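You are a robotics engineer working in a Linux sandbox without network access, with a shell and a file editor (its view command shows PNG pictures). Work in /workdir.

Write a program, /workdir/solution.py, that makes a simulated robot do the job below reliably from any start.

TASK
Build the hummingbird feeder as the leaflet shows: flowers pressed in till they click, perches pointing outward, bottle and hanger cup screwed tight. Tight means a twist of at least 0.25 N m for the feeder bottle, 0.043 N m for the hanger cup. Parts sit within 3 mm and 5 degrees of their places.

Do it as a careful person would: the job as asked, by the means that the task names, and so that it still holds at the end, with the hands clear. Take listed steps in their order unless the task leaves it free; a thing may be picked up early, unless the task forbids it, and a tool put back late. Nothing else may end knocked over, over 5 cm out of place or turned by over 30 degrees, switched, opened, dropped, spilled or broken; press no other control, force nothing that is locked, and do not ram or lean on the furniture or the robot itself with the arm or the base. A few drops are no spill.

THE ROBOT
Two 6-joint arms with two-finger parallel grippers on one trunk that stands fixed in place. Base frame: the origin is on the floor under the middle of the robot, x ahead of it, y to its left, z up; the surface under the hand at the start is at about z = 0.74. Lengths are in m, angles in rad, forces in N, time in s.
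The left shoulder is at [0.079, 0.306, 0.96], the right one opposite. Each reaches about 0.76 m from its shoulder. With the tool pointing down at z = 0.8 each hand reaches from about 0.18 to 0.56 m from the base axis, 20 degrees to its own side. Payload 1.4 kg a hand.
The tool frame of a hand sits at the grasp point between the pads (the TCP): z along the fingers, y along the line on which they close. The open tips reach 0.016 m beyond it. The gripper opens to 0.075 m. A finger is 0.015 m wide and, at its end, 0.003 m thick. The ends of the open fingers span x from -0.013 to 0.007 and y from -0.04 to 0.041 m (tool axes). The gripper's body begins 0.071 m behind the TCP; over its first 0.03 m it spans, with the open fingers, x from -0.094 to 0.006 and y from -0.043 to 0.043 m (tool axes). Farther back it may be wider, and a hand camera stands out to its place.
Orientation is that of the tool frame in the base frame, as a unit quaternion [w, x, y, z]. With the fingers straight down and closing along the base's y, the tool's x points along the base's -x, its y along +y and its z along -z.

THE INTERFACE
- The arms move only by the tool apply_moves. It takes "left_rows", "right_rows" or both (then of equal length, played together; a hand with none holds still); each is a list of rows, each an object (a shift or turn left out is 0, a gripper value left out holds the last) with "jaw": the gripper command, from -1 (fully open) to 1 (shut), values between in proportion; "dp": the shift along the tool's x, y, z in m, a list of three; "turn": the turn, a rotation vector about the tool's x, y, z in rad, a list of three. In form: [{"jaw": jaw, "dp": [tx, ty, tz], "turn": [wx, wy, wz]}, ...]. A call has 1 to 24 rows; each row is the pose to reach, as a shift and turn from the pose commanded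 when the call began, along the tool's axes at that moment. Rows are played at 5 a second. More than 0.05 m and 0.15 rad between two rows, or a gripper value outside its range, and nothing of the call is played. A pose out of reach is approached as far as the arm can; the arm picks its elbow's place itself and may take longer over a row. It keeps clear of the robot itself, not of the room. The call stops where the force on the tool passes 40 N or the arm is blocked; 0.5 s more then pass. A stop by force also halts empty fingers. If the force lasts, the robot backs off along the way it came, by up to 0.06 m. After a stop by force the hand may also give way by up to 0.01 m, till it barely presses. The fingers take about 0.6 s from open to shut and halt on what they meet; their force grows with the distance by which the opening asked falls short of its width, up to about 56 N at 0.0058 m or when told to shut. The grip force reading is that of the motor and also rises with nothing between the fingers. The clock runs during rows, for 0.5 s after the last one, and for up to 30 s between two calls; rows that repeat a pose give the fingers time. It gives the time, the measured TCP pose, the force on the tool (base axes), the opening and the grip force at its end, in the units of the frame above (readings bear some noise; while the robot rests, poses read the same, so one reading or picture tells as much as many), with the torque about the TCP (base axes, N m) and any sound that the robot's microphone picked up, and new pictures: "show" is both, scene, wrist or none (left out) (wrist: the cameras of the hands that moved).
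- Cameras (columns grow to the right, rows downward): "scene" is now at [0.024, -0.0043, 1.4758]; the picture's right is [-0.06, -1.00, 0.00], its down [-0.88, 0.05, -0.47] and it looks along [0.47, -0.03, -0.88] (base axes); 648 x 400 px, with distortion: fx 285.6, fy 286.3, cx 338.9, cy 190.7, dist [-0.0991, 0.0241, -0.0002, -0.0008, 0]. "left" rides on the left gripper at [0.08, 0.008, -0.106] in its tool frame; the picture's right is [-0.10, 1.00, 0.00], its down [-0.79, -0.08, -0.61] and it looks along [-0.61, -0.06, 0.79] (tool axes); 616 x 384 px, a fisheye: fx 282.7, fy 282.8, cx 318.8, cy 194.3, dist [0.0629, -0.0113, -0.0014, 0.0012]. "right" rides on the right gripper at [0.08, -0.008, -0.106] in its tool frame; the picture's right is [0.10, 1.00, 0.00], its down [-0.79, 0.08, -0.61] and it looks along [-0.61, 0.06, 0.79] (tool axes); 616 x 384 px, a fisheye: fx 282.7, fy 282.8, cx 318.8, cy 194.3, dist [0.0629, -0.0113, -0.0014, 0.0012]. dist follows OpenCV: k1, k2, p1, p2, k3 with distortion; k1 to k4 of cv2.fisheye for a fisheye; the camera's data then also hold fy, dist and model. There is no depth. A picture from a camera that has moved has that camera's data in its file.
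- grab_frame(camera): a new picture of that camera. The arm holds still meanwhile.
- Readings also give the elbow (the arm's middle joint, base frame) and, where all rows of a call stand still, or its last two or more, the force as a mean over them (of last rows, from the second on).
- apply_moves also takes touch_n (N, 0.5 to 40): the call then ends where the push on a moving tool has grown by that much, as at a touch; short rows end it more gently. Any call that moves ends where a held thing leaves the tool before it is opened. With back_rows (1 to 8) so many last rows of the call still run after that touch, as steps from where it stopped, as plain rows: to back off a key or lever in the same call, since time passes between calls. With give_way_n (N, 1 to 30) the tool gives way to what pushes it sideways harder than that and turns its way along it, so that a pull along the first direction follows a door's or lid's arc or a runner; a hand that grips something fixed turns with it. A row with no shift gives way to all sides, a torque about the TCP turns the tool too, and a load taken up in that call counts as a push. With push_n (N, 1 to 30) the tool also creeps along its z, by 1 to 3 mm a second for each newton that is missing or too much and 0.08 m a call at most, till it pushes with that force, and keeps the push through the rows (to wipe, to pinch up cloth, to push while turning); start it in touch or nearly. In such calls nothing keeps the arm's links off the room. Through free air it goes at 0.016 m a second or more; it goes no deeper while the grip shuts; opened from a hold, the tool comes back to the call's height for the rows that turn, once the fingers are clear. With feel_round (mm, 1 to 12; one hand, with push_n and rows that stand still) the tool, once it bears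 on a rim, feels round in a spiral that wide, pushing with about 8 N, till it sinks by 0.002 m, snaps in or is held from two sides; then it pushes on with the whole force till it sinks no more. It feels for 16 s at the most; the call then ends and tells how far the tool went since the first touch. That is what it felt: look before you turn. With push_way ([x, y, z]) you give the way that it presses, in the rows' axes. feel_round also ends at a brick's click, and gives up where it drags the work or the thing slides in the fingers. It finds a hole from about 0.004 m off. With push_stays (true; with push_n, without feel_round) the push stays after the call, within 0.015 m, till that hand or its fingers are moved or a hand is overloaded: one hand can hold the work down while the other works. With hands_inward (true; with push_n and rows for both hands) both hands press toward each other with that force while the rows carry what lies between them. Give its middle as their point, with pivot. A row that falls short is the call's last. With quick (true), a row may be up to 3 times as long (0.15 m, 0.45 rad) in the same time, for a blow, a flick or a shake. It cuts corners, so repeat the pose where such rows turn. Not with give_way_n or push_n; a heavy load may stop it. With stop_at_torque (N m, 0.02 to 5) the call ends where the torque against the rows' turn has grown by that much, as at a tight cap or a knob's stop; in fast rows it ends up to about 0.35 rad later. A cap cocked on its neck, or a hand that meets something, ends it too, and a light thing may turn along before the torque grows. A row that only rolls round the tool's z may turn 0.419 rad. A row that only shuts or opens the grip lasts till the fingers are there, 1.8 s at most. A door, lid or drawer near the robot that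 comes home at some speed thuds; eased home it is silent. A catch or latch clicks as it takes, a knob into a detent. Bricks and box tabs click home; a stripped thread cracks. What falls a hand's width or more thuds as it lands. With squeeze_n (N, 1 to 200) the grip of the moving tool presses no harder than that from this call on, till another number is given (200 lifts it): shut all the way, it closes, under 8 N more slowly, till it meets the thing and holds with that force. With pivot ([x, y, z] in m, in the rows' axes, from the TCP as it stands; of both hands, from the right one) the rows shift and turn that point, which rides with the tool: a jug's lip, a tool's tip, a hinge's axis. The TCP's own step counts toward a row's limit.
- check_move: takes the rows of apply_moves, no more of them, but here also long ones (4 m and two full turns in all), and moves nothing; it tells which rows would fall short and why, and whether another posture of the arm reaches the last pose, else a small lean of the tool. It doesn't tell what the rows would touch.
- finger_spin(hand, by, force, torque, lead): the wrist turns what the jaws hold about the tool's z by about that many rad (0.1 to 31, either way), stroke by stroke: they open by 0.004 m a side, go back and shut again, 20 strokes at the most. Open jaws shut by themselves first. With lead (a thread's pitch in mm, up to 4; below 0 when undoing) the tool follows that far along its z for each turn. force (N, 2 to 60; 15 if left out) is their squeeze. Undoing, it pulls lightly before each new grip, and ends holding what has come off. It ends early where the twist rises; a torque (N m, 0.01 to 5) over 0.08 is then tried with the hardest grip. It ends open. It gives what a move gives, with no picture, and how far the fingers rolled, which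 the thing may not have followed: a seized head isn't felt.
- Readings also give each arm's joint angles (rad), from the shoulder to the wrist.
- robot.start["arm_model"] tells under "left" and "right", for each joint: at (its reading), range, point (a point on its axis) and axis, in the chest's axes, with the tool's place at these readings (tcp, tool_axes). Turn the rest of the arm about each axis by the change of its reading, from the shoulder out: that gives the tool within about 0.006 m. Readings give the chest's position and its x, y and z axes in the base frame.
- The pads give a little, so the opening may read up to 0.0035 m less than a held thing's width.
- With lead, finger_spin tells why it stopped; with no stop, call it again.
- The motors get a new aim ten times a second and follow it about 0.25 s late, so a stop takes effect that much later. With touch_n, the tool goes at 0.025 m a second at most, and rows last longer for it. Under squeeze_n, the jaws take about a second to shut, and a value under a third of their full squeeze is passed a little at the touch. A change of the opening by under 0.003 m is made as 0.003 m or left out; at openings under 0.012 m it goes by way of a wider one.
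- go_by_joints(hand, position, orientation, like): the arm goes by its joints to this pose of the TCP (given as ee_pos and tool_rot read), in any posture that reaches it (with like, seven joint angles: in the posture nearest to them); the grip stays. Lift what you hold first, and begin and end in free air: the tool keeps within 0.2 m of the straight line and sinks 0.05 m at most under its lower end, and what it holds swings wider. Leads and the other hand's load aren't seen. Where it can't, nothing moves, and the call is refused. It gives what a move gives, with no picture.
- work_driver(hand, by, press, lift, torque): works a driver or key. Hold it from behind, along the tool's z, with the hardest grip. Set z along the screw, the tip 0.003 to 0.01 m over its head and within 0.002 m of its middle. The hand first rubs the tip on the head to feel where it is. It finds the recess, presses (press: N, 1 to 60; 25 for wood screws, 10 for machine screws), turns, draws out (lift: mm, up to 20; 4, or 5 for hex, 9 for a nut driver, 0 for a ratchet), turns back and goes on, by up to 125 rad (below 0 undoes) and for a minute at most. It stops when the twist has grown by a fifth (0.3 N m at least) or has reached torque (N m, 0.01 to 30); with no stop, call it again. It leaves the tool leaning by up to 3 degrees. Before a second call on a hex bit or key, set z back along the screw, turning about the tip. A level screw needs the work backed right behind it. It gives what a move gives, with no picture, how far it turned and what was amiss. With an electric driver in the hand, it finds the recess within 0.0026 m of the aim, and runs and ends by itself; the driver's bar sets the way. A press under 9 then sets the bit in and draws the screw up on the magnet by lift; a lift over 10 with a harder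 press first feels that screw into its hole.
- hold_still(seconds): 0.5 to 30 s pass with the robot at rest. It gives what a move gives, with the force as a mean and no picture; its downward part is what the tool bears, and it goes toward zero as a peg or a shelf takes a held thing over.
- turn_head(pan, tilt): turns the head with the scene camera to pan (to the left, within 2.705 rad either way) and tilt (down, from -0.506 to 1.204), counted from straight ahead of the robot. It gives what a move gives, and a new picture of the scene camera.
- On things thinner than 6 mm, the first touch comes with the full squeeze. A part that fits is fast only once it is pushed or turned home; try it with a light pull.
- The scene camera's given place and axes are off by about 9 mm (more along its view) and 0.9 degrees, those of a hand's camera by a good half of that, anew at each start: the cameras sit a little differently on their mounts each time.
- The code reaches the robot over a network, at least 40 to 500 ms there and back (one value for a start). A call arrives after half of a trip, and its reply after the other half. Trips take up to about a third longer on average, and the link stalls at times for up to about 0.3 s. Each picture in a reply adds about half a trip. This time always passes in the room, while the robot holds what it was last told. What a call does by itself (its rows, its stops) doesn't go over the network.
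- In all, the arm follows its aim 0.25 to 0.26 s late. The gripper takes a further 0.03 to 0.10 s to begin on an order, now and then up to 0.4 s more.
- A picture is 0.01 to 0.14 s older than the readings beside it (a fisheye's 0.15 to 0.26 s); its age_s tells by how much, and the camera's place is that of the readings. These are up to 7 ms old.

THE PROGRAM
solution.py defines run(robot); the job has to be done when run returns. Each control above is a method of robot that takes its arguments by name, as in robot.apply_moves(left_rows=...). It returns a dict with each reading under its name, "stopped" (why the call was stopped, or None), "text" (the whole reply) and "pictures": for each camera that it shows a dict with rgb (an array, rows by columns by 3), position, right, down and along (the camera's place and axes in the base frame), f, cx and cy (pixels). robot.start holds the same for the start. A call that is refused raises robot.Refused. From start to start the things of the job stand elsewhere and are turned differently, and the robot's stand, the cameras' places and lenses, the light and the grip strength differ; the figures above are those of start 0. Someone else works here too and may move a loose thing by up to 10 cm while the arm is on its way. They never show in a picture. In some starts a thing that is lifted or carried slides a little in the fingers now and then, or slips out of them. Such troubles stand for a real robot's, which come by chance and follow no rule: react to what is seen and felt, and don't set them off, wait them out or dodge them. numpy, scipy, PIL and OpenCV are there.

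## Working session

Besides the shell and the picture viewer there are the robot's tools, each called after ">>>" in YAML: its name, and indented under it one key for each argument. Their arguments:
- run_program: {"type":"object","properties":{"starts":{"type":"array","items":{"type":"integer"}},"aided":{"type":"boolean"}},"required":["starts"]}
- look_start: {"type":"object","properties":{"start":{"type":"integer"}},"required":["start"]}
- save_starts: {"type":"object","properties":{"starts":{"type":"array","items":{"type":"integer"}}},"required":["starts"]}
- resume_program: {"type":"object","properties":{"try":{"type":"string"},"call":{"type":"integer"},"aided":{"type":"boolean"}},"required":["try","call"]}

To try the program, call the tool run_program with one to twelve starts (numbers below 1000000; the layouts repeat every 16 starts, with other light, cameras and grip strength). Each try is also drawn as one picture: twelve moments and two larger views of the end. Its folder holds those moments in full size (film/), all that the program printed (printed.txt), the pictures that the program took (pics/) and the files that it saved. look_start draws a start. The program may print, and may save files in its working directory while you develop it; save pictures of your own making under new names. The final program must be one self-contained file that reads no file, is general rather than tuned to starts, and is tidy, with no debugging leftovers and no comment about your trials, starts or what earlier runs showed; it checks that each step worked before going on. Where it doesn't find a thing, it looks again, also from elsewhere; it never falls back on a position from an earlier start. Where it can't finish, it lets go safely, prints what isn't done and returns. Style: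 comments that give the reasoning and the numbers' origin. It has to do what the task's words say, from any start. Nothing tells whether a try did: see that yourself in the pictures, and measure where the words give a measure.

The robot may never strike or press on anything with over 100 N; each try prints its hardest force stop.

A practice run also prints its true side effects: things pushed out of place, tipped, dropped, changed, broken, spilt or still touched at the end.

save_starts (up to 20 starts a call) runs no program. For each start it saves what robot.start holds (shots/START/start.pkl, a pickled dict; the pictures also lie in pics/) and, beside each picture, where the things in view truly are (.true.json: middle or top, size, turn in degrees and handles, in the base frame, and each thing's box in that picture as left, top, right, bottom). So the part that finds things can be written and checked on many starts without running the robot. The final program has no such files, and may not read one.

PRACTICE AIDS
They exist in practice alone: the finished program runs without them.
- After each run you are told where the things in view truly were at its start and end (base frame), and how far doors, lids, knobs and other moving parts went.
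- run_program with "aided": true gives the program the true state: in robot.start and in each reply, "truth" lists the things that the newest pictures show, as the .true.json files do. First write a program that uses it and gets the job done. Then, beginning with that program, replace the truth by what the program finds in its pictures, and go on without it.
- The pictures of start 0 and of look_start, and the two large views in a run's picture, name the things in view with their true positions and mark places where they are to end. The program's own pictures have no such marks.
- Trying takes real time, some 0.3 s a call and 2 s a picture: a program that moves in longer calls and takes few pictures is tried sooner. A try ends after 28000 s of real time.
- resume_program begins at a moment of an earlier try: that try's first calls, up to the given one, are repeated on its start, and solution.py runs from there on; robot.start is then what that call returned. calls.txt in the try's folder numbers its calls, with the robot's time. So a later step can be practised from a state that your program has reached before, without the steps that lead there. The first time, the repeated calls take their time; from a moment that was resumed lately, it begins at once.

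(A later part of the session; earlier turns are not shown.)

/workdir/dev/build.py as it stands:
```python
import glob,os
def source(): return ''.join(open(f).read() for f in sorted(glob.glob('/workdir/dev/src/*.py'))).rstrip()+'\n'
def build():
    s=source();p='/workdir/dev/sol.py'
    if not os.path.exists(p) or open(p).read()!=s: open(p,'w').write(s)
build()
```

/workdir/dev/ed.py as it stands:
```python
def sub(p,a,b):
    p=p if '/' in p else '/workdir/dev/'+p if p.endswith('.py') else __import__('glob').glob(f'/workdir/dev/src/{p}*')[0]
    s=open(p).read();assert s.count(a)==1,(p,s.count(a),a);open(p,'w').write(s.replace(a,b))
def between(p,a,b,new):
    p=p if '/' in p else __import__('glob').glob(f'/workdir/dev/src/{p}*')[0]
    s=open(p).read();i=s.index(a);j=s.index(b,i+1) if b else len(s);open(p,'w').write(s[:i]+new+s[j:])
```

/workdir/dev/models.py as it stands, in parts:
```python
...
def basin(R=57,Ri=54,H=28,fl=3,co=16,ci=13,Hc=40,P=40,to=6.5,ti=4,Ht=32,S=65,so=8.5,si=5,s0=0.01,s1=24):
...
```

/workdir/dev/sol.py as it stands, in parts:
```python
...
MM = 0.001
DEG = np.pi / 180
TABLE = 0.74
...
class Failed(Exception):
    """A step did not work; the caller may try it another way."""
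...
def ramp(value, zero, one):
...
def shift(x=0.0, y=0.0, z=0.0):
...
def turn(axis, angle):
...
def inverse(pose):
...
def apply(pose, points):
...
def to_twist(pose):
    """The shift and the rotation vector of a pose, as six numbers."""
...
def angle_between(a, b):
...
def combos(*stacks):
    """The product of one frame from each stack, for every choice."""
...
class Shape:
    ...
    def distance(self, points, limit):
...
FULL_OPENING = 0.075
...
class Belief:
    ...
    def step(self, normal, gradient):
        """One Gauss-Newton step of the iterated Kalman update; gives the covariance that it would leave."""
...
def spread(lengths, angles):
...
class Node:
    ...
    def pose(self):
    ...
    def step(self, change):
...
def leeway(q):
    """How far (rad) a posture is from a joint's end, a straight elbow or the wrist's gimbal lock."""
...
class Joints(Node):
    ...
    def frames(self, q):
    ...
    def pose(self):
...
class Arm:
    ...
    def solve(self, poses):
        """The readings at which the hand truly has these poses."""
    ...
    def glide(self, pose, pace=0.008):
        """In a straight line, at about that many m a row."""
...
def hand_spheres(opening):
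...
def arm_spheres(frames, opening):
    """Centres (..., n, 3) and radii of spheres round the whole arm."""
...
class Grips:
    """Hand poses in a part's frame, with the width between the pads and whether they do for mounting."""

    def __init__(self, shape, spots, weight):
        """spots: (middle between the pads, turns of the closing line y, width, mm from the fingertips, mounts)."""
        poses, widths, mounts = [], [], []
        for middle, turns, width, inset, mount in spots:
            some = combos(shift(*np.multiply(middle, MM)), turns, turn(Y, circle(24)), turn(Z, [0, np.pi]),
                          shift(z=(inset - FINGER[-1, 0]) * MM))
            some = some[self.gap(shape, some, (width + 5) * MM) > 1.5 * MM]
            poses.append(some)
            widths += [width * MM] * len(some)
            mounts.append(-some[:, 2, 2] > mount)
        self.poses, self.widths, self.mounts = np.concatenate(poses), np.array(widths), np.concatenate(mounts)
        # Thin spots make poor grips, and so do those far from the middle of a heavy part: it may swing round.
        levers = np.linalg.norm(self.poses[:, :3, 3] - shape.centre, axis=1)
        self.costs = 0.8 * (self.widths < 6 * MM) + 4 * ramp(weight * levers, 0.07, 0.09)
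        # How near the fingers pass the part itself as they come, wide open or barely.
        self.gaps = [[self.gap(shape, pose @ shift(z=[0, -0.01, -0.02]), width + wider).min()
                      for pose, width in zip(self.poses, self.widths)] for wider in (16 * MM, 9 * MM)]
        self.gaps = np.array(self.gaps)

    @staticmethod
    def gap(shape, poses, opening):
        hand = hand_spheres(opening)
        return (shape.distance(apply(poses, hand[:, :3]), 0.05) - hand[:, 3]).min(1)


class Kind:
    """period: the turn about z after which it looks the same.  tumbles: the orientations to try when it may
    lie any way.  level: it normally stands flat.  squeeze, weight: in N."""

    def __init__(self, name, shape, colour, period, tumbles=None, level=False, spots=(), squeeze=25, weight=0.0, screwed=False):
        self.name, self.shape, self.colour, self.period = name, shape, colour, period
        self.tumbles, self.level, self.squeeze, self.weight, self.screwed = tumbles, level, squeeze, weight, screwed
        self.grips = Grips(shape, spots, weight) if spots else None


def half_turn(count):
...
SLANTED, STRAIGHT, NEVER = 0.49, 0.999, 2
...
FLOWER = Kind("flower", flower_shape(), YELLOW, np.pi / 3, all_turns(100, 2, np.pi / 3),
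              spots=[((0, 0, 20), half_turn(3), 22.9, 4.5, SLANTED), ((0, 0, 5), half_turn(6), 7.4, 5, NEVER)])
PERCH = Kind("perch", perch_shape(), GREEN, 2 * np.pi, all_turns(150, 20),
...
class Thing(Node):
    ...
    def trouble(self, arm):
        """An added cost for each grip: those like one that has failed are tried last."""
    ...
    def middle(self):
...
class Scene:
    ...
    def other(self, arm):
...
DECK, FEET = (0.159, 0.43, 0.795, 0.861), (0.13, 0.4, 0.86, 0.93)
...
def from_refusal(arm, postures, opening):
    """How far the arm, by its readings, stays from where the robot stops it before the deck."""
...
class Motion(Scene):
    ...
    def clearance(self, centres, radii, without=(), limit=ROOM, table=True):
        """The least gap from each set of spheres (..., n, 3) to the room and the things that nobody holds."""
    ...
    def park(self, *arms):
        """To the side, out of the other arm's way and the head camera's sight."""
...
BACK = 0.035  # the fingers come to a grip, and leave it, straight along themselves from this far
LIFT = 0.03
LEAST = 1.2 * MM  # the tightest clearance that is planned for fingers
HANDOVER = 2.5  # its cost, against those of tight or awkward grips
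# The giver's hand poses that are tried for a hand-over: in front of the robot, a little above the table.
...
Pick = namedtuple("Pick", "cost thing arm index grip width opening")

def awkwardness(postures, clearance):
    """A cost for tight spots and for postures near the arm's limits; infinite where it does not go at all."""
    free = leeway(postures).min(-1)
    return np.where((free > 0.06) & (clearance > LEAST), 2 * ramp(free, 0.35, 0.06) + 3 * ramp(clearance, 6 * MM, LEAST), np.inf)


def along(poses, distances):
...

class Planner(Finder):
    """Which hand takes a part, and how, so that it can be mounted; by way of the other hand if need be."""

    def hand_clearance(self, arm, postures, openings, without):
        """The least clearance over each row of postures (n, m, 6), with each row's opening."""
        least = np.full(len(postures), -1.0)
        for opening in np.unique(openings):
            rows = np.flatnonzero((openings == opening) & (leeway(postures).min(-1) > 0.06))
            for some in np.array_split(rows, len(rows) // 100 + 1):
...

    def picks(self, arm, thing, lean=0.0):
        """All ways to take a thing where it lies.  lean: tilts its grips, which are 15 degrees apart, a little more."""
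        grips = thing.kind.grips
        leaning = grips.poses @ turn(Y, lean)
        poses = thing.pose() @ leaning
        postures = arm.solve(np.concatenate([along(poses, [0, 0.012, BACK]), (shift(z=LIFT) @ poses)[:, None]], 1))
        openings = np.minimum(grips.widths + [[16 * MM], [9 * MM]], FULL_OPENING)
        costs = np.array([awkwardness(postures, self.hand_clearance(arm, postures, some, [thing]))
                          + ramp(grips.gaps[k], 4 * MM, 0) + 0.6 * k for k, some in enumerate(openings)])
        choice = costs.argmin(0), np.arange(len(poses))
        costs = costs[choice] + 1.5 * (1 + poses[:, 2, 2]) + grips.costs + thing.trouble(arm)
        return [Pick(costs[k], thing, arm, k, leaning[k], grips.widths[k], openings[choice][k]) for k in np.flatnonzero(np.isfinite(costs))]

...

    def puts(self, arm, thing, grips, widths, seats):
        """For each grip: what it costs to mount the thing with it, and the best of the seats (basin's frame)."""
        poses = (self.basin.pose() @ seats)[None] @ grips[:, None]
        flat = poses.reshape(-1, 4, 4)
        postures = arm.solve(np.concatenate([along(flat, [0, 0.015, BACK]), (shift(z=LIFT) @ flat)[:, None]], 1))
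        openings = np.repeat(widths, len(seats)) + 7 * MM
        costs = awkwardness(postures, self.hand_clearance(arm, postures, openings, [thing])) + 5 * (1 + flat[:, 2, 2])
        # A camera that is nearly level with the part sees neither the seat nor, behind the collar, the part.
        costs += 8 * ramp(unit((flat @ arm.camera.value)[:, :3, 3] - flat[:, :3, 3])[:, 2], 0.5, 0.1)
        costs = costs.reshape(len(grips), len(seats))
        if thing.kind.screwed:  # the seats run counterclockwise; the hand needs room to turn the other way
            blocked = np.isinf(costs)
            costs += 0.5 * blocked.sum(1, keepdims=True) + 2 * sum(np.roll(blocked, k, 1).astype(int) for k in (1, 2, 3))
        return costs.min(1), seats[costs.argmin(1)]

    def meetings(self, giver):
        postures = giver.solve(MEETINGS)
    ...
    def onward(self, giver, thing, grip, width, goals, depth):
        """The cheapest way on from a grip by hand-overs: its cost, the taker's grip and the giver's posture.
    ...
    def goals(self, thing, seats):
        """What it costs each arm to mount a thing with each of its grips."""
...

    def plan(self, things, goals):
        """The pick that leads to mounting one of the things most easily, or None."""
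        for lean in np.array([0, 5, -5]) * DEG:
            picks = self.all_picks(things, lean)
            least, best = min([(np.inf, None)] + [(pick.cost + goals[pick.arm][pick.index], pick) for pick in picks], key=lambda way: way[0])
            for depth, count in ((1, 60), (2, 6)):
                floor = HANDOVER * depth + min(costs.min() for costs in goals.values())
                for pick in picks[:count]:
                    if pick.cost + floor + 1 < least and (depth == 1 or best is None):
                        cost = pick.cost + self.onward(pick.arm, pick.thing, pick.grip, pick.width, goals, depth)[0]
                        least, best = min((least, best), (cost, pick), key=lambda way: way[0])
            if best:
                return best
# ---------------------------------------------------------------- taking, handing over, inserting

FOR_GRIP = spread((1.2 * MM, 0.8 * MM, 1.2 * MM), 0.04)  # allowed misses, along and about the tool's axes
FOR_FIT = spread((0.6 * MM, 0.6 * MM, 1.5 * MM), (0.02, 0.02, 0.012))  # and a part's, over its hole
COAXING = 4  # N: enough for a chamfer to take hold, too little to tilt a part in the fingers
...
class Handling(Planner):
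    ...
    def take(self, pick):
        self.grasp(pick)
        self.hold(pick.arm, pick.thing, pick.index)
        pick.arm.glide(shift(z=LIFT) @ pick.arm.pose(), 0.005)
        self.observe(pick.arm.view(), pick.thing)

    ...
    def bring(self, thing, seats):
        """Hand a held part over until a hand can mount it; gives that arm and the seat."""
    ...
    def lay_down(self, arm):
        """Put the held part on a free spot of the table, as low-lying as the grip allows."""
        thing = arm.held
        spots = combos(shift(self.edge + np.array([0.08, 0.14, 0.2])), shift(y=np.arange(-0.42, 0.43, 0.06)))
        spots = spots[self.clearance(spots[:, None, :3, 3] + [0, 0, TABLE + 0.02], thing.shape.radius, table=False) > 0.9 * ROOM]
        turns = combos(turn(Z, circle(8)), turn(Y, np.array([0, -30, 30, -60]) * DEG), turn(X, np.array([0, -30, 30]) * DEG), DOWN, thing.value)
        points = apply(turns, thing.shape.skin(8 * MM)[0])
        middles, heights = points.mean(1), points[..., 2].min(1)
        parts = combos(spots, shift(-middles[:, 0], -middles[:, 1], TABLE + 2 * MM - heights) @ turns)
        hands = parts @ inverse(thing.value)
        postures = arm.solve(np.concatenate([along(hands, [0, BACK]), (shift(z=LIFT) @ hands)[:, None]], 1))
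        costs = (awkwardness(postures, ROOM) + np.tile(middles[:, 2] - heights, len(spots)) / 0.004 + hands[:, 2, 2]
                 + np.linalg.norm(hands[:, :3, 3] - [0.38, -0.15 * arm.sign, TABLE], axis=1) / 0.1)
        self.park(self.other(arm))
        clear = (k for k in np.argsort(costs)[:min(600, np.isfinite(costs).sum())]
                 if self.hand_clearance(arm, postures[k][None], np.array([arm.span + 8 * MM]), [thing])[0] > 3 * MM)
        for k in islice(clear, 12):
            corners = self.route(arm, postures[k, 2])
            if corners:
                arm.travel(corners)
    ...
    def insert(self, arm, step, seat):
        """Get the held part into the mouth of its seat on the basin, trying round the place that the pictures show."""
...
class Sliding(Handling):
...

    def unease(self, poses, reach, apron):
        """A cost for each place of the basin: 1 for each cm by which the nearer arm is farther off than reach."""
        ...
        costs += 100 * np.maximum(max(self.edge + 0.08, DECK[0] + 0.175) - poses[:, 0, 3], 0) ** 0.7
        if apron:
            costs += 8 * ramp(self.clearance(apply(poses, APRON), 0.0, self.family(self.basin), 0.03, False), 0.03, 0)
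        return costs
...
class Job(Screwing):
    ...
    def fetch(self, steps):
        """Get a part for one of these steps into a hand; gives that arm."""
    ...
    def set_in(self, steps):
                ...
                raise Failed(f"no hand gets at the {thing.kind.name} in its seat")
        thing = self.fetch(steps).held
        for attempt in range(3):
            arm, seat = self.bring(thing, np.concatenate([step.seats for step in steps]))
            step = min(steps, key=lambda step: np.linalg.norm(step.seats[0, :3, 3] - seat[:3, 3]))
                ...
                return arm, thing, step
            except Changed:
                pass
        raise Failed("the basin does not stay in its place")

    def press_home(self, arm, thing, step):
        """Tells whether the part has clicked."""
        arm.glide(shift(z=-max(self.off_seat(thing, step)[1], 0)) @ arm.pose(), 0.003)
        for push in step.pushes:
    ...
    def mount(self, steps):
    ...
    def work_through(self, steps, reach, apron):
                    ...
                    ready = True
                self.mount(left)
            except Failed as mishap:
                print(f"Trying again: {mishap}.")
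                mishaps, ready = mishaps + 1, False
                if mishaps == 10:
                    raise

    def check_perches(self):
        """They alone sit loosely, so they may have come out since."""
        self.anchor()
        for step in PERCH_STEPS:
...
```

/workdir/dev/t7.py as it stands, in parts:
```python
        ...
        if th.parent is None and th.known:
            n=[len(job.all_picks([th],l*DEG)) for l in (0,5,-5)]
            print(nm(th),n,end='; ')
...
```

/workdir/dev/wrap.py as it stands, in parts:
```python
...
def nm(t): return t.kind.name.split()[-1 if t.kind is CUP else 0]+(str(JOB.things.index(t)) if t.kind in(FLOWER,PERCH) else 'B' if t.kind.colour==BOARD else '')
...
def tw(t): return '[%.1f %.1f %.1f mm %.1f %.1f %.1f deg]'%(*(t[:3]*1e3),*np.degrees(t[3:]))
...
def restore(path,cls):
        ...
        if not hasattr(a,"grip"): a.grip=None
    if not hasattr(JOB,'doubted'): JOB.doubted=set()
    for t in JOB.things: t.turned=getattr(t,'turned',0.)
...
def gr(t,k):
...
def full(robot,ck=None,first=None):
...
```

```bash
cd /workdir/dev; python - <<'E'
from ed import *
between('55_','        # How near the fingers pass the part itself','class Kind:','''
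    @staticmethod
    def gap(shape, poses, opening):
        """How near the fingers are to the part itself."""
        hand = hand_spheres(opening)
        return (shape.distance(apply(poses, hand[:, :3]), 0.05) - hand[:, 3]).min(-1)


''')
sub('55_','''spots=[((0, 0, 20), half_turn(3), 22.9, 4.5, SLANTED), ((0, 0, 5), half_turn(6), 7.4, 5, NEVER)])''',
'''spots=[((0, 0, 20), half_turn(3), 22.9, 4.5, SLANTED), ((0, 0, 5), half_turn(6), 7.4, 5, NEVER),
                     ((0, 0, 20), turn(Z, 30 * DEG) @ half_turn(3), 24.9, 4.5, NEVER)])''')
sub('80_','''HANDOVER = 2.5''','''# In a tight spot grips are varied: less deep, nearer to an edge of the pads, leaning between their 15 degree steps.
TWEAKS = combos(shift(z=[0, -2 * MM]), shift([0, -4 * MM, 4 * MM]), turn(Y, np.array([0, 5, -5]) * DEG))
# What is tried in turn, with the clearance asked; at the last a finger may brush a neighbour.
TIERS = ((TWEAKS[:1], 3 * MM), (TWEAKS, LEAST), (TWEAKS, -2.5 * MM))
HANDOVER = 2.5''')
sub('80_','''def awkwardness(postures, clearance):''','''def awkwardness(postures, clearance, least=LEAST):''')
sub('80_','''    return np.where((free > 0.06) & (clearance > LEAST), 2 * ramp(free, 0.35, 0.06) + 3 * ramp(clearance, 6 * MM, LEAST), np.inf)''',
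'''    return np.where((free > 0.06) & (clearance > least), 2 * ramp(free, 0.35, 0.06) + np.maximum(6 - clearance / MM, 0) ** 2 / 8, np.inf)''')
between('80_','    def picks(self','    def puts(self','''    def picks(self, arm, thing, tweaks, least):
        """All ways to take a thing where it lies: the best variant of each grip, wide open or barely."""
        grips = thing.kind.grips
        index = np.flatnonzero(leeway(arm.solve(thing.pose() @ grips.poses)) > -0.1)
        varied, widths = combos(grips.poses[index], tweaks), np.repeat(grips.widths[index], len(tweaks))
        poses = thing.pose() @ varied
        postures = arm.solve(np.concatenate([along(poses, [0, 0.012, BACK]), (shift(z=LIFT) @ poses)[:, None]], 1))
        openings = np.minimum(widths + [[16 * MM], [9 * MM]], FULL_OPENING)
        costs = np.array([awkwardness(postures, self.hand_clearance(arm, postures, some, [thing]), least) for some in openings])
        for row, k in zip(*np.nonzero(np.isfinite(costs))):
            gap = grips.gap(thing.shape, along(varied[k], [0, 0.01, 0.02]), openings[row, k]).min()
            costs[row, k] += 0.6 * row + ramp(gap, 4 * MM, 0) + 1.5 * (1 + poses[k, 2, 2]) if gap > 0 else np.inf
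        costs = costs.reshape(2, len(index), len(tweaks)) + 0.15 * np.linalg.norm(to_twist(tweaks) / spread(MM, 0.05), axis=1)
        if thing.kind.screwed:
            costs[:, grips.mounts[index], 1:] = np.inf
        extra, out = grips.costs + thing.trouble(arm), []
        for n in np.flatnonzero(np.isfinite(costs).any((0, 2))):
            row, tweak = np.unravel_index(costs[:, n].argmin(), (2, len(tweaks)))
            k = n * len(tweaks) + tweak
            out.append(Pick(costs[row, n, tweak] + extra[index[n]], thing, arm, index[n], varied[k], widths[k], openings[row, k]))
        return out

    def all_picks(self, things):
        """The picks of the first tier that has any that have not failed yet, cheapest first."""
        for tier in TIERS:
            picks = sorted((pick for thing in things for arm in self.arms for pick in self.picks(arm, thing, *tier)), key=lambda pick: pick.cost)
            if any(pick.thing.trouble(pick.arm)[pick.index] < 4 for pick in picks):
                break
        return picks

''')
sub('80_','''        return costs

    def plan(''','''        self.mounter = min(self.arms, key=lambda arm: costs[arm].min())
        return costs

    def plan(''')
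between('80_','    def plan(self',None,'''    def plan(self, things, goals):
        """The pick that leads to mounting one of the things most easily.

        Failing that, any pick: the part is then laid down again, nearer to the hand that can mount it.
        """
        floor, picks = min(costs.min() for costs in goals.values()), self.all_picks(things)
        if np.isinf(floor) or not picks:
            return None
        least, best = min(((pick.cost + goals[pick.arm][pick.index], pick) for pick in picks), key=lambda way: way[0])
        for depth, count in ((1, 60), (2, 6)):
            fitting = [pick for pick in picks if np.isfinite(goals[self.other(pick.arm) if depth == 1 else pick.arm]).any()]
            for pick in fitting[:count] if depth == 1 or np.isinf(least) else ():
                if pick.cost + HANDOVER * depth + floor + 1 < least:
                    cost = pick.cost + self.onward(pick.arm, pick.thing, pick.grip, pick.width, goals, depth)[0]
                    least, best = min((least, best), (cost, pick), key=lambda way: way[0])
        return best
''')
sub('85_','''[0.38, -0.15 * arm.sign, TABLE], axis=1) / 0.1)''','''[0.36, -0.2 * self.mounter.sign, TABLE], axis=1) / 0.1
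                 + self.chance.uniform(0, 0.5, len(hands)))''')
sub('87_','''        if apron:
''','''        for pose in self.shunned:
            costs += 5 * ramp(np.linalg.norm(poses[:, :3, 3] - pose[:3, 3], axis=1) / 0.06 + angle_between(poses, pose) / 0.8, 1, 0)
        if apron:
''')
sub('87_','''    def unease(self''','''    shunned = ()  # its poses at which the work has failed again and again

    def unease(self''')
sub('90_','''        thing = self.fetch(steps).held
        for attempt in range(3):
            arm, seat = self.bring(thing, np.concatenate([step.seats for step in steps]))''','''        thing, seats = self.fetch(steps).held, np.concatenate([step.seats for step in steps])
        for attempt in range(4):
            arm, seat = self.bring(thing, seats)''')
sub('90_','''            except Changed:
                pass
        raise Failed("the basin does not stay in its place")''','''            except Changed:
                pass
            except Blocked:
                self.park(self.other(arm))
                if attempt and len(seats) > 1:
                    seats = seats[(seats != seat).any((1, 2))]
        raise Failed(f"the {thing.kind.name} cannot be brought to its seat")''')
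sub('90_','''                self.mount(left)
            except Failed as mishap:
                print(f"Trying again: {mishap}.")
                mishaps, ready = mishaps + 1, False
                if mishaps == 10:
                    raise
''','''                self.mount(left)
                mishaps, self.shunned = 0, ()
            except Failed as mishap:
                print(f"Trying again: {mishap}.")
                mishaps, ready = mishaps + 1, False
                if mishaps == 12:
                    raise
                if mishaps % 3 == 0:
                    self.shunned += (self.basin.pose(),)
''')
sub('t7.py',"n=[len(job.all_picks([th],l*DEG)) for l in (0,5,-5)]","t0=time.time();n=[sum(len(job.picks(a,th,*t)) for a in job.arms) for t in TIERS[:1]]\n            for t in TIERS[1:]:\n                if n[-1]<2: n.append(sum(len(job.picks(a,th,*t)) for a in job.arms))\n            if len(n)>1: print('%.1fs'%(time.time()-t0),[(round(p.cost,1),p.arm.side,gr(th,p.index),tw(to_twist(inverse(th.kind.grips.poses[p.index])@p.grip))) for p in job.all_picks([th])[:1]])")
sub('wrap.py',"    if not hasattr(JOB,'doubted')","    if not hasattr(JOB,'mounter'): JOB.mounter=JOB.left\n    if not hasattr(JOB,'doubted')")
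E
cd /workdir/tmp/m; OMP_NUM_THREADS=1 python /workdir/dev/t7.py /workdir/runs/037_start54/ck/292.pkl /workdir/runs/037_start51/ck/663.pkl /workdir/runs/011_start5/ck/156.pkl /workdir/runs/013_start12/ck/107.pkl /workdir/runs/013_start8/ck/117.pkl /workdir/runs/014_start11/ck/107.pkl
```

```text
/workdir/runs/037_start54/ck/292.pkl edge 0.20400000000000007
bottle [32]; cup [11]; 23.8s [(np.float64(8.2), 'left', 'k169 w7 at [-4.244 -2.45  -3.487] z [0.433 0.25  0.866]', '[0.0 0.0 -2.0 mm 0.0 0.0 0.0 deg]')]
flower4 [0, 0, 9]; perch5 [7]; 4.7s [(np.float64(3.4), 'left', 'k139 w23 at [-3.642  6.307 12.717] z [ 0.354 -0.612  0.707]', '[-4.0 -0.0 -2.0 mm 0.0 -5.0 -0.0 deg]')]
flower6 [0, 1, 20]; perch7 [6]; perch9 [12]; 
/workdir/runs/037_start51/ck/663.pkl edge 0.29200000000000015
bottle [28]; cup [33]; 0.5s [(np.float64(3.3), 'right', 'k65 w13 at [ 4.666  0.    40.949] z [-0.259  0.    -0.966]', '[-4.0 0.0 -2.0 mm -0.0 -5.0 -0.0 deg]')]
perch7 [0, 6]; 
/workdir/runs/011_start5/ck/156.pkl edge 0.18800000000000006
cover [99]; bottle [33]; cup [13]; flower4 [7]; 0.6s [(np.float64(2.4), 'right', 'k25 w13 at [-0.   0.  36.8] z [ 0.  0. -1.]', '[-4.0 0.0 -2.0 mm -0.0 -5.0 -0.0 deg]')]
perch5 [0, 5]; flower6 [43]; perch7 [22]; flower8 [70]; perch9 [4]; 
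/workdir/runs/013_start12/ck/107.pkl edge 0.3320000000000002
cover [73]; bottle [62]; cup [17]; flower4 [70]; perch5 [18]; flower6 [37]; perch7 [11]; flower8 [36]; 3.5s [(np.float64(0.8), 'right', 'k142 w10 at [ 0.     4.9   -0.487] z [-0.    -0.5    0.866]', '[0.0 0.0 0.0 mm 0.0 0.0 0.0 deg]')]
perch9 [1, 1, 2]; 
/workdir/runs/013_start8/ck/117.pkl edge 0.19600000000000006
cover [77]; 16.6s [(np.float64(12.4), 'right', 'k686 w25 at [-4.25  -7.361  6.722] z [0.483 0.837 0.259]', '[0.0 -0.0 -2.0 mm 0.0 0.0 0.0 deg]')]
bottle [0, 0, 4]; 3.3s [(np.float64(0.9), 'right', 'k276 w45 at [-7.621  4.4   24.   ] z [ 0.866 -0.5   -0.   ]', '[0.0 0.0 0.0 mm 0.0 0.0 0.0 deg]')]
cup [1, 3]; flower4 [2]; perch5 [6]; flower6 [37]; perch7 [14]; flower8 [34]; perch9 [8]; 
/workdir/runs/014_start11/ck/107.pkl edge 0.18800000000000006
cover [97]; bottle [21]; cup [19]; flower4 [47]; 1.9s [(np.float64(2.2), 'right', 'k14 w13 at [-8.5    0.    30.278] z [ 0.966  0.    -0.259]', '[0.0 0.0 0.0 mm 0.0 5.0 0.0 deg]')]
perch5 [0, 6]; flower6 [53]; perch7 [6]; flower8 [41]; perch9 [25]; 
```

```bash
cd /workdir/tmp/m; cat > ../w2.py <<'E'
import sys; sys.path.insert(0,'/workdir/dev')
from t7 import *
job=restore('/workdir/runs/013_start8/ck/117.pkl',Job);job.wary=.008
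th=job.bottle;print(th.pose());print([ (nm(t),t.middle()) for t in job.things if t.known])
g=th.kind.grips
for arm in job.arms:
    poses=th.pose()@g.poses
    Q=arm.solve(np.concatenate([along(poses,[0,.012,BACK]),(shift(z=LIFT)@poses)[:,None]],1));lw=leeway(Q);out=[]
    for k in np.flatnonzero(lw[:,0]>0):
        op=min(g.widths[k]+.009,.075);c,r=arm_spheres(arm.joints.frames(Q[k]),op)
        cl=job.clearance(c,r,[th],.02);rf=from_refusal(arm,Q[k],op)
        out.append((min(rf[0],cl[0]),k,rf,cl,lw[k]))
    for _,k,rf,cl,l in sorted(out,key=lambda o:-o[0])[:14]: print(arm.side,'deck',(rf*1e3).round(),'clear',(cl*1e3).round(),'lee',l.round(2),gr(th,k),'tz',poses[k][:3,2],'tx',poses[k][:3,0])
E
OMP_NUM_THREADS=1 python ../w2.py; cd /workdir; python dev/ov.py 013:8 '*id*bottle*' '*id*cup*'
```

```text
[[-0.047 -0.998  0.033  0.176]
 [-0.001  0.033  0.999 -0.25 ]
 [-0.999  0.047 -0.002  0.772]
 [ 0.     0.     0.     1.   ]]
[('basin', array([0.369, 0.007, 0.76 ])), ('cover', array([0.265, 0.171, 0.749])), ('bottle', array([ 0.178, -0.177,  0.771])), ('cup', array([ 0.251, -0.219,  0.771])), ('flower4', array([0.185, 0.077, 0.751])), ('perch5', array([ 0.387, -0.258,  0.762])), ('flower6', array([0.337, 0.192, 0.753])), ('perch7', array([ 0.243, -0.403,  0.748])), ('flower8', array([0.285, 0.263, 0.752])), ('perch9', array([ 0.38 , -0.177,  0.762])), ('bottleB', array([ 0.241, -0.214,  0.755])), ('flowerB', array([0.387, 0.235, 0.75 ])), ('perchB', array([ 0.399, -0.271,  0.754]))]
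left deck [-11.  -9.  -2. -21.] clear [ -4.  -2.   2. -12.] lee [0.45 0.43 0.39 0.45] k525 w55 at [ -1.697  -1.697 112.157] z [ 0.354  0.354 -0.866] tz [-0.398 -0.854 -0.335] tx [-0.624  0.519 -0.584]
left deck [-11.  -9.  -2. -21.] clear [ -7.  -3.   1. -13.] lee [0.49 0.47 0.43 0.49] k368 w55 at [-1.697 -1.697 84.157] z [ 0.354  0.354 -0.866] tz [-0.398 -0.854 -0.335] tx [-0.624  0.519 -0.584]
left deck [-11.  -9.   4. -12.] clear [-3. -2.  7. -3.] lee [0.4  0.39 0.36 0.4 ] k523 w55 at [ -2.4    -2.4   111.394] z [ 0.5    0.5   -0.707] tz [-0.546 -0.691 -0.475] tx [-0.499  0.723 -0.478]
left deck [-12.  -9.  -3. -21.] clear [-10.  -8.  -3. -14.] lee [0.51 0.5  0.46 0.51] k212 w55 at [-1.697 -1.697 60.157] z [ 0.354  0.354 -0.866] tz [-0.398 -0.854 -0.335] tx [-0.624  0.519 -0.584]
left deck [-12.  -9.   6. -12.] clear [-10.  -7.  -5.  -3.] lee [0.4  0.39 0.37 0.39] k55 w55 at [-2.939 -2.939 44.4  ] z [ 0.612  0.612 -0.5  ] tz [-0.656 -0.48  -0.582] tx [-0.341  0.877 -0.339]
left deck [-12.  -9.   3. -12.] clear [-9. -8. -3. -3.] lee [0.44 0.43 0.41 0.44] k56 w55 at [-2.4   -2.4   45.394] z [ 0.5    0.5   -0.707] tz [-0.546 -0.691 -0.475] tx [-0.499  0.723 -0.478]
left deck [-12. -10.  -3. -22.] clear [ -8.  -9.  -6. -15.] lee [0.53 0.51 0.47 0.53] k57 w55 at [-1.697 -1.697 46.157] z [ 0.354  0.354 -0.866] tz [-0.398 -0.854 -0.335] tx [-0.624  0.519 -0.584]
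left deck [-12.  -9.   6. -12.] clear [-10.  -8.  -2.  -3.] lee [0.45 0.44 0.44 0.45] k209 w55 at [-2.939 -2.939 58.4  ] z [ 0.612  0.612 -0.5  ] tz [-0.656 -0.48  -0.582] tx [-0.341  0.877 -0.339]
left deck [-12.  -9.   3. -12.] clear [-10.  -8.  -3.  -3.] lee [0.43 0.42 0.4  0.43] k211 w55 at [-2.4   -2.4   59.394] z [ 0.5    0.5   -0.707] tz [-0.546 -0.691 -0.475] tx [-0.499  0.723 -0.478]
left deck [-12.  -9.   6. -12.] clear [-8. -5. -1. -3.] lee [0.44 0.44 0.44 0.44] k364 w55 at [-2.939 -2.939 82.4  ] z [ 0.612  0.612 -0.5  ] tz [-0.656 -0.48  -0.582] tx [-0.341  0.877 -0.339]
left deck [-12.  -9.   3. -12.] clear [-8. -4.  0. -3.] lee [0.42 0.4  0.38 0.42] k366 w55 at [-2.4   -2.4   83.394] z [ 0.5    0.5   -0.707] tz [-0.546 -0.691 -0.475] tx [-0.499  0.723 -0.478]
left deck [-12.  -8.  nan -12.] clear [-8. -4. nan -2.] lee [ 0.14  0.07 -9.    0.07] k519 w55 at [ -3.278  -3.278 109.242] z [ 0.683  0.683 -0.259] tz [-0.722 -0.237 -0.65 ] tx [-0.16   0.971 -0.176]
left deck [-12.  -8.   7. -12.] clear [-5. -2.  9. -2.] lee [0.44 0.44 0.44 0.44] k521 w55 at [ -2.939  -2.939 110.4  ] z [ 0.612  0.612 -0.5  ] tz [-0.656 -0.48  -0.582] tx [-0.341  0.877 -0.339]
left deck [-23. -21.  nan -19.] clear [-20. -11.  nan -11.] lee [ 0.01 -0.04 -9.   -0.17] k320 w55 at [-4.8  0.  80. ] z [1. 0. 0.] tz [-0.047 -0.001 -0.999] tx [ 0.033  0.999 -0.002]
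right deck [ 5.  8. 22. -4.] clear [ 5.  6. 10. -1.] lee [0.39 0.39 0.34 0.38] k673 w25 at [-6.223 -6.223  9.   ] z [0.707 0.707 0.   ] tz [-0.739  0.023 -0.673] tx [ 0.033  0.999 -0.002]
right deck [ 4.  8. 21. -4.] clear [ 6.  9. 18. -2.] lee [0.51 0.49 0.39 0.44] k672 w25 at [-6.011 -6.011  6.722] z [0.683 0.683 0.259] tz [-0.705  0.281 -0.651] tx [0.223 0.96  0.172]
right deck [ 1.  4. 14. -5.] clear [ 3.  6. 16. -2.] lee [0.37 0.37 0.37 0.37] k659 w25 at [-7.621 -4.4    9.   ] z [0.866 0.5   0.   ] tz [-0.54   0.016 -0.842] tx [ 0.033  0.999 -0.002]
right deck [ 6. 10. 28. -2.] clear [-0. -3. -0.  2.] lee [0.26 0.22 0.13 0.19] k687 w25 at [-4.4   -7.621  9.   ] z [0.5   0.866 0.   ] tz [-0.888  0.028 -0.459] tx [ 0.033  0.999 -0.002]
right deck [ 6. 11. 27. -2.] clear [-1.  3. 11.  1.] lee [0.32 0.27 0.18 0.24] k686 w25 at [-4.25  -7.361  6.722] z [0.483 0.837 0.259] tz [-0.849  0.286 -0.444] tx [0.261 0.958 0.117]
right deck [ 0.  4. 15. -6.] clear [-3.  4.  5. -0.] lee [0.29 0.25 0.16 0.22] k685 w25 at [-3.111 -5.389  2.777] z [0.354 0.612 0.707] tz [-0.605  0.727 -0.326] tx [-0.651 -0.687 -0.323]
right deck [ -5.  -8. -13. -35.] clear [ -2.   1.  -2. -24.] lee [0.24 0.22 0.18 0.24] k670 w25 at [-3.111 -3.111  1.379] z [0.354 0.354 0.866] tz [-0.341  0.877 -0.339] tx [-0.656 -0.48  -0.582]
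right deck [-5.  0.  9. -8.] clear [ 5.  7. 14. -2.] lee [0.42 0.4  0.34 0.39] k671 w25 at [-4.4   -4.4    2.777] z [0.5   0.5   0.707] tz [-0.499  0.723 -0.478] tx [-0.546 -0.691 -0.475]
right deck [-7. -1. 11. -7.] clear [-2.  4. 14. -2.] lee [0.55 0.56 0.57 0.55] k658 w25 at [-7.361 -4.25   6.722] z [0.837 0.483 0.259] tz [-0.513  0.274 -0.814] tx [0.171 0.961 0.216]
right deck [ -8. -11. -12. -37.] clear [  1.  -0.  -1. -27.] lee [0.29 0.25 0.16 0.22] k684 w25 at [-2.2   -3.811  1.379] z [0.25  0.433 0.866] tz [-0.416  0.88  -0.231] tx [-0.785 -0.475 -0.396]
right deck [-10.  -7. -14. -31.] clear [ -4.  -1.  -4. -21.] lee [0.11 0.07 0.02 0.11] k656 w25 at [-3.811 -2.2    1.379] z [0.433 0.25  0.866] tz [-0.242  0.873 -0.423] tx [-0.484 -0.486 -0.728]
right deck [-10.  -8.   9. -12.] clear [-7. -9. -7. -2.] lee [0.3  0.3  0.31 0.3 ] k51 w55 at [-3.394 -3.394 42.   ] z [0.707 0.707 0.   ] tz [-0.739  0.023 -0.673] tx [ 0.033  0.999 -0.002]
right deck [-11.  -8.  10. -12.] clear [ -7. -10.  -7.  -2.] lee [0.26 0.27 0.28 0.26] k205 w55 at [-3.394 -3.394 56.   ] z [0.707 0.707 0.   ] tz [-0.739  0.023 -0.673] tx [ 0.033  0.999 -0.002]
right deck [-11.  -7.   9. -12.] clear [-7. -9. -6. -3.] lee [0.41 0.42 0.43 0.41] k49 w55 at [-3.278 -3.278 40.758] z [0.683 0.683 0.259] tz [-0.705  0.281 -0.651] tx [0.223 0.96  0.172]
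6
```

View /workdir/tmp/a.png

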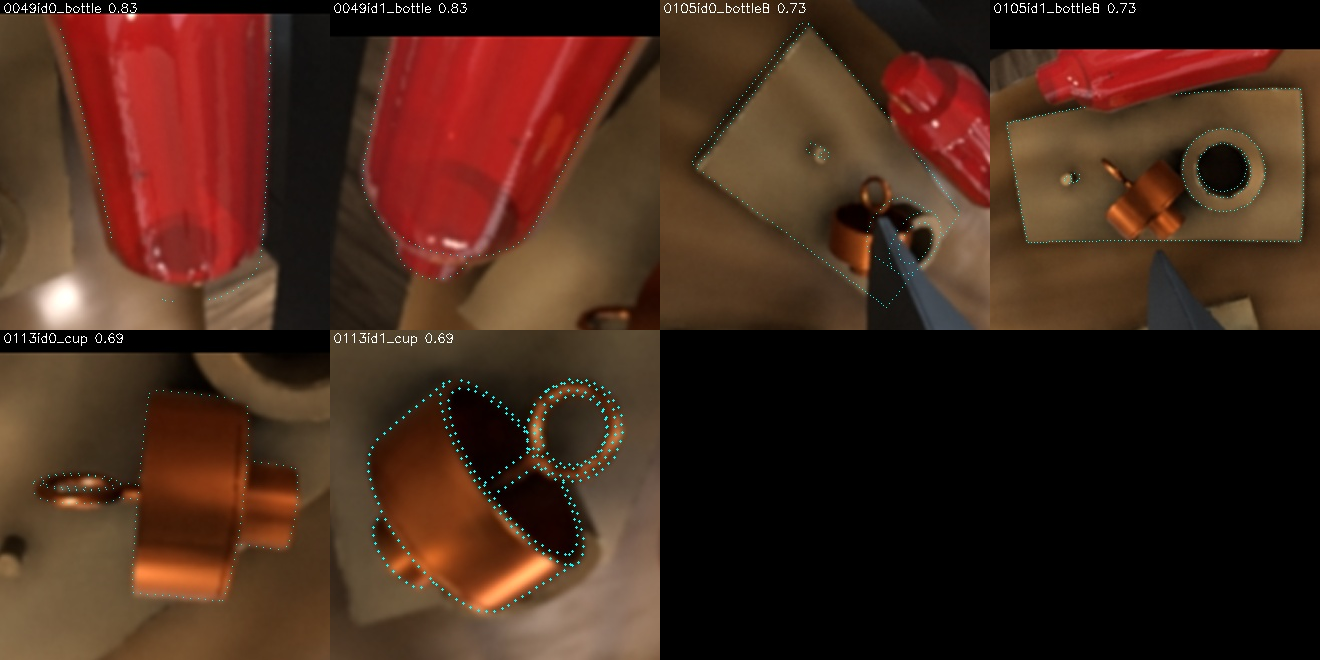

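```bash
cd /workdir/dev; python - <<'E'
from ed import *
sub('80_','''class Planner(Finder):''','''def lift_off(thing):
    """Up, and near the robot also forward, because its deck overhangs the table."""
    return shift(0.025 * ramp(thing.middle()[0] - DECK[0], 0.09, 0.04), 0, LIFT)


class Planner(Finder):''')
sub('80_','''along(poses, [0, 0.012, BACK]), (shift(z=LIFT) @ poses)[:, None]], 1))
        openings = np.minimum(widths''','''along(poses, [0, 0.012, BACK]), (lift_off(thing) @ poses)[:, None]], 1))
        openings = np.minimum(widths''')
sub('85_','pick.arm.glide(shift(z=LIFT) @ pick.arm.pose(), 0.005)','pick.arm.glide(lift_off(pick.thing) @ pick.arm.pose(), 0.005)')
E
cd /workdir/tmp/m; OMP_NUM_THREADS=1 python /workdir/dev/t7.py /workdir/runs/013_start8/ck/117.pkl; cat > /workdir/solution.py <<'E'
import sys; sys.path.insert(0,'/workdir/dev')
from wrap import *
def run(robot): full(robot)
E
cat /workdir/dev/lg.sh /workdir/dev/build.py
```

```text
/workdir/runs/013_start8/ck/117.pkl edge 0.19600000000000006
cover [77]; bottle [2]; 3.2s [(np.float64(0.9), 'right', 'k276 w45 at [-7.621  4.4   24.   ] z [ 0.866 -0.5   -0.   ]', '[0.0 0.0 0.0 mm 0.0 0.0 0.0 deg]')]
cup [1, 3]; flower4 [5]; perch5 [6]; flower6 [37]; perch7 [14]; flower8 [34]; perch9 [8]; 
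#!/bin/bash
# lg.sh RUN [level]: brief log
f=$(ls -d /workdir/runs/$1* | head -1)/log.txt
if [ "$2" = v ]; then P="XXX"; elif [ "$2" = m ]; then P="settle . ok|obs . .* ok|<fetch|<mount|^   |<plan $|>work"
elif [ "$2" = s ]; then grep -E "FAILED|IDENT.*None|take_aim|NONE|<screw|in_place|REFUSED|apply_moves: [^h]|Error|CHECKPOINT mounted|plan_slide.*->|lay_down|<load" $f | cut -c1-${W:-150}; exit
else P="settle |obs . .* ok|<fetch|<mount|^   |<watch|<press|fingers [LR] sup|CHECKPOINT held|^  File|IDENT.*B\(|sup 0.00 n 0|<turn_down|<sweep|<plan $|>work"; fi
grep -v -E "$P" $f | cut -c1-${W:-175}
import glob,os
def source(): return ''.join(open(f).read() for f in sorted(glob.glob('/workdir/dev/src/*.py'))).rstrip()+'\n'
def build():
    s=source();p='/workdir/dev/sol.py'
    if not os.path.exists(p) or open(p).read()!=s: open(p,'w').write(s)
build()
```

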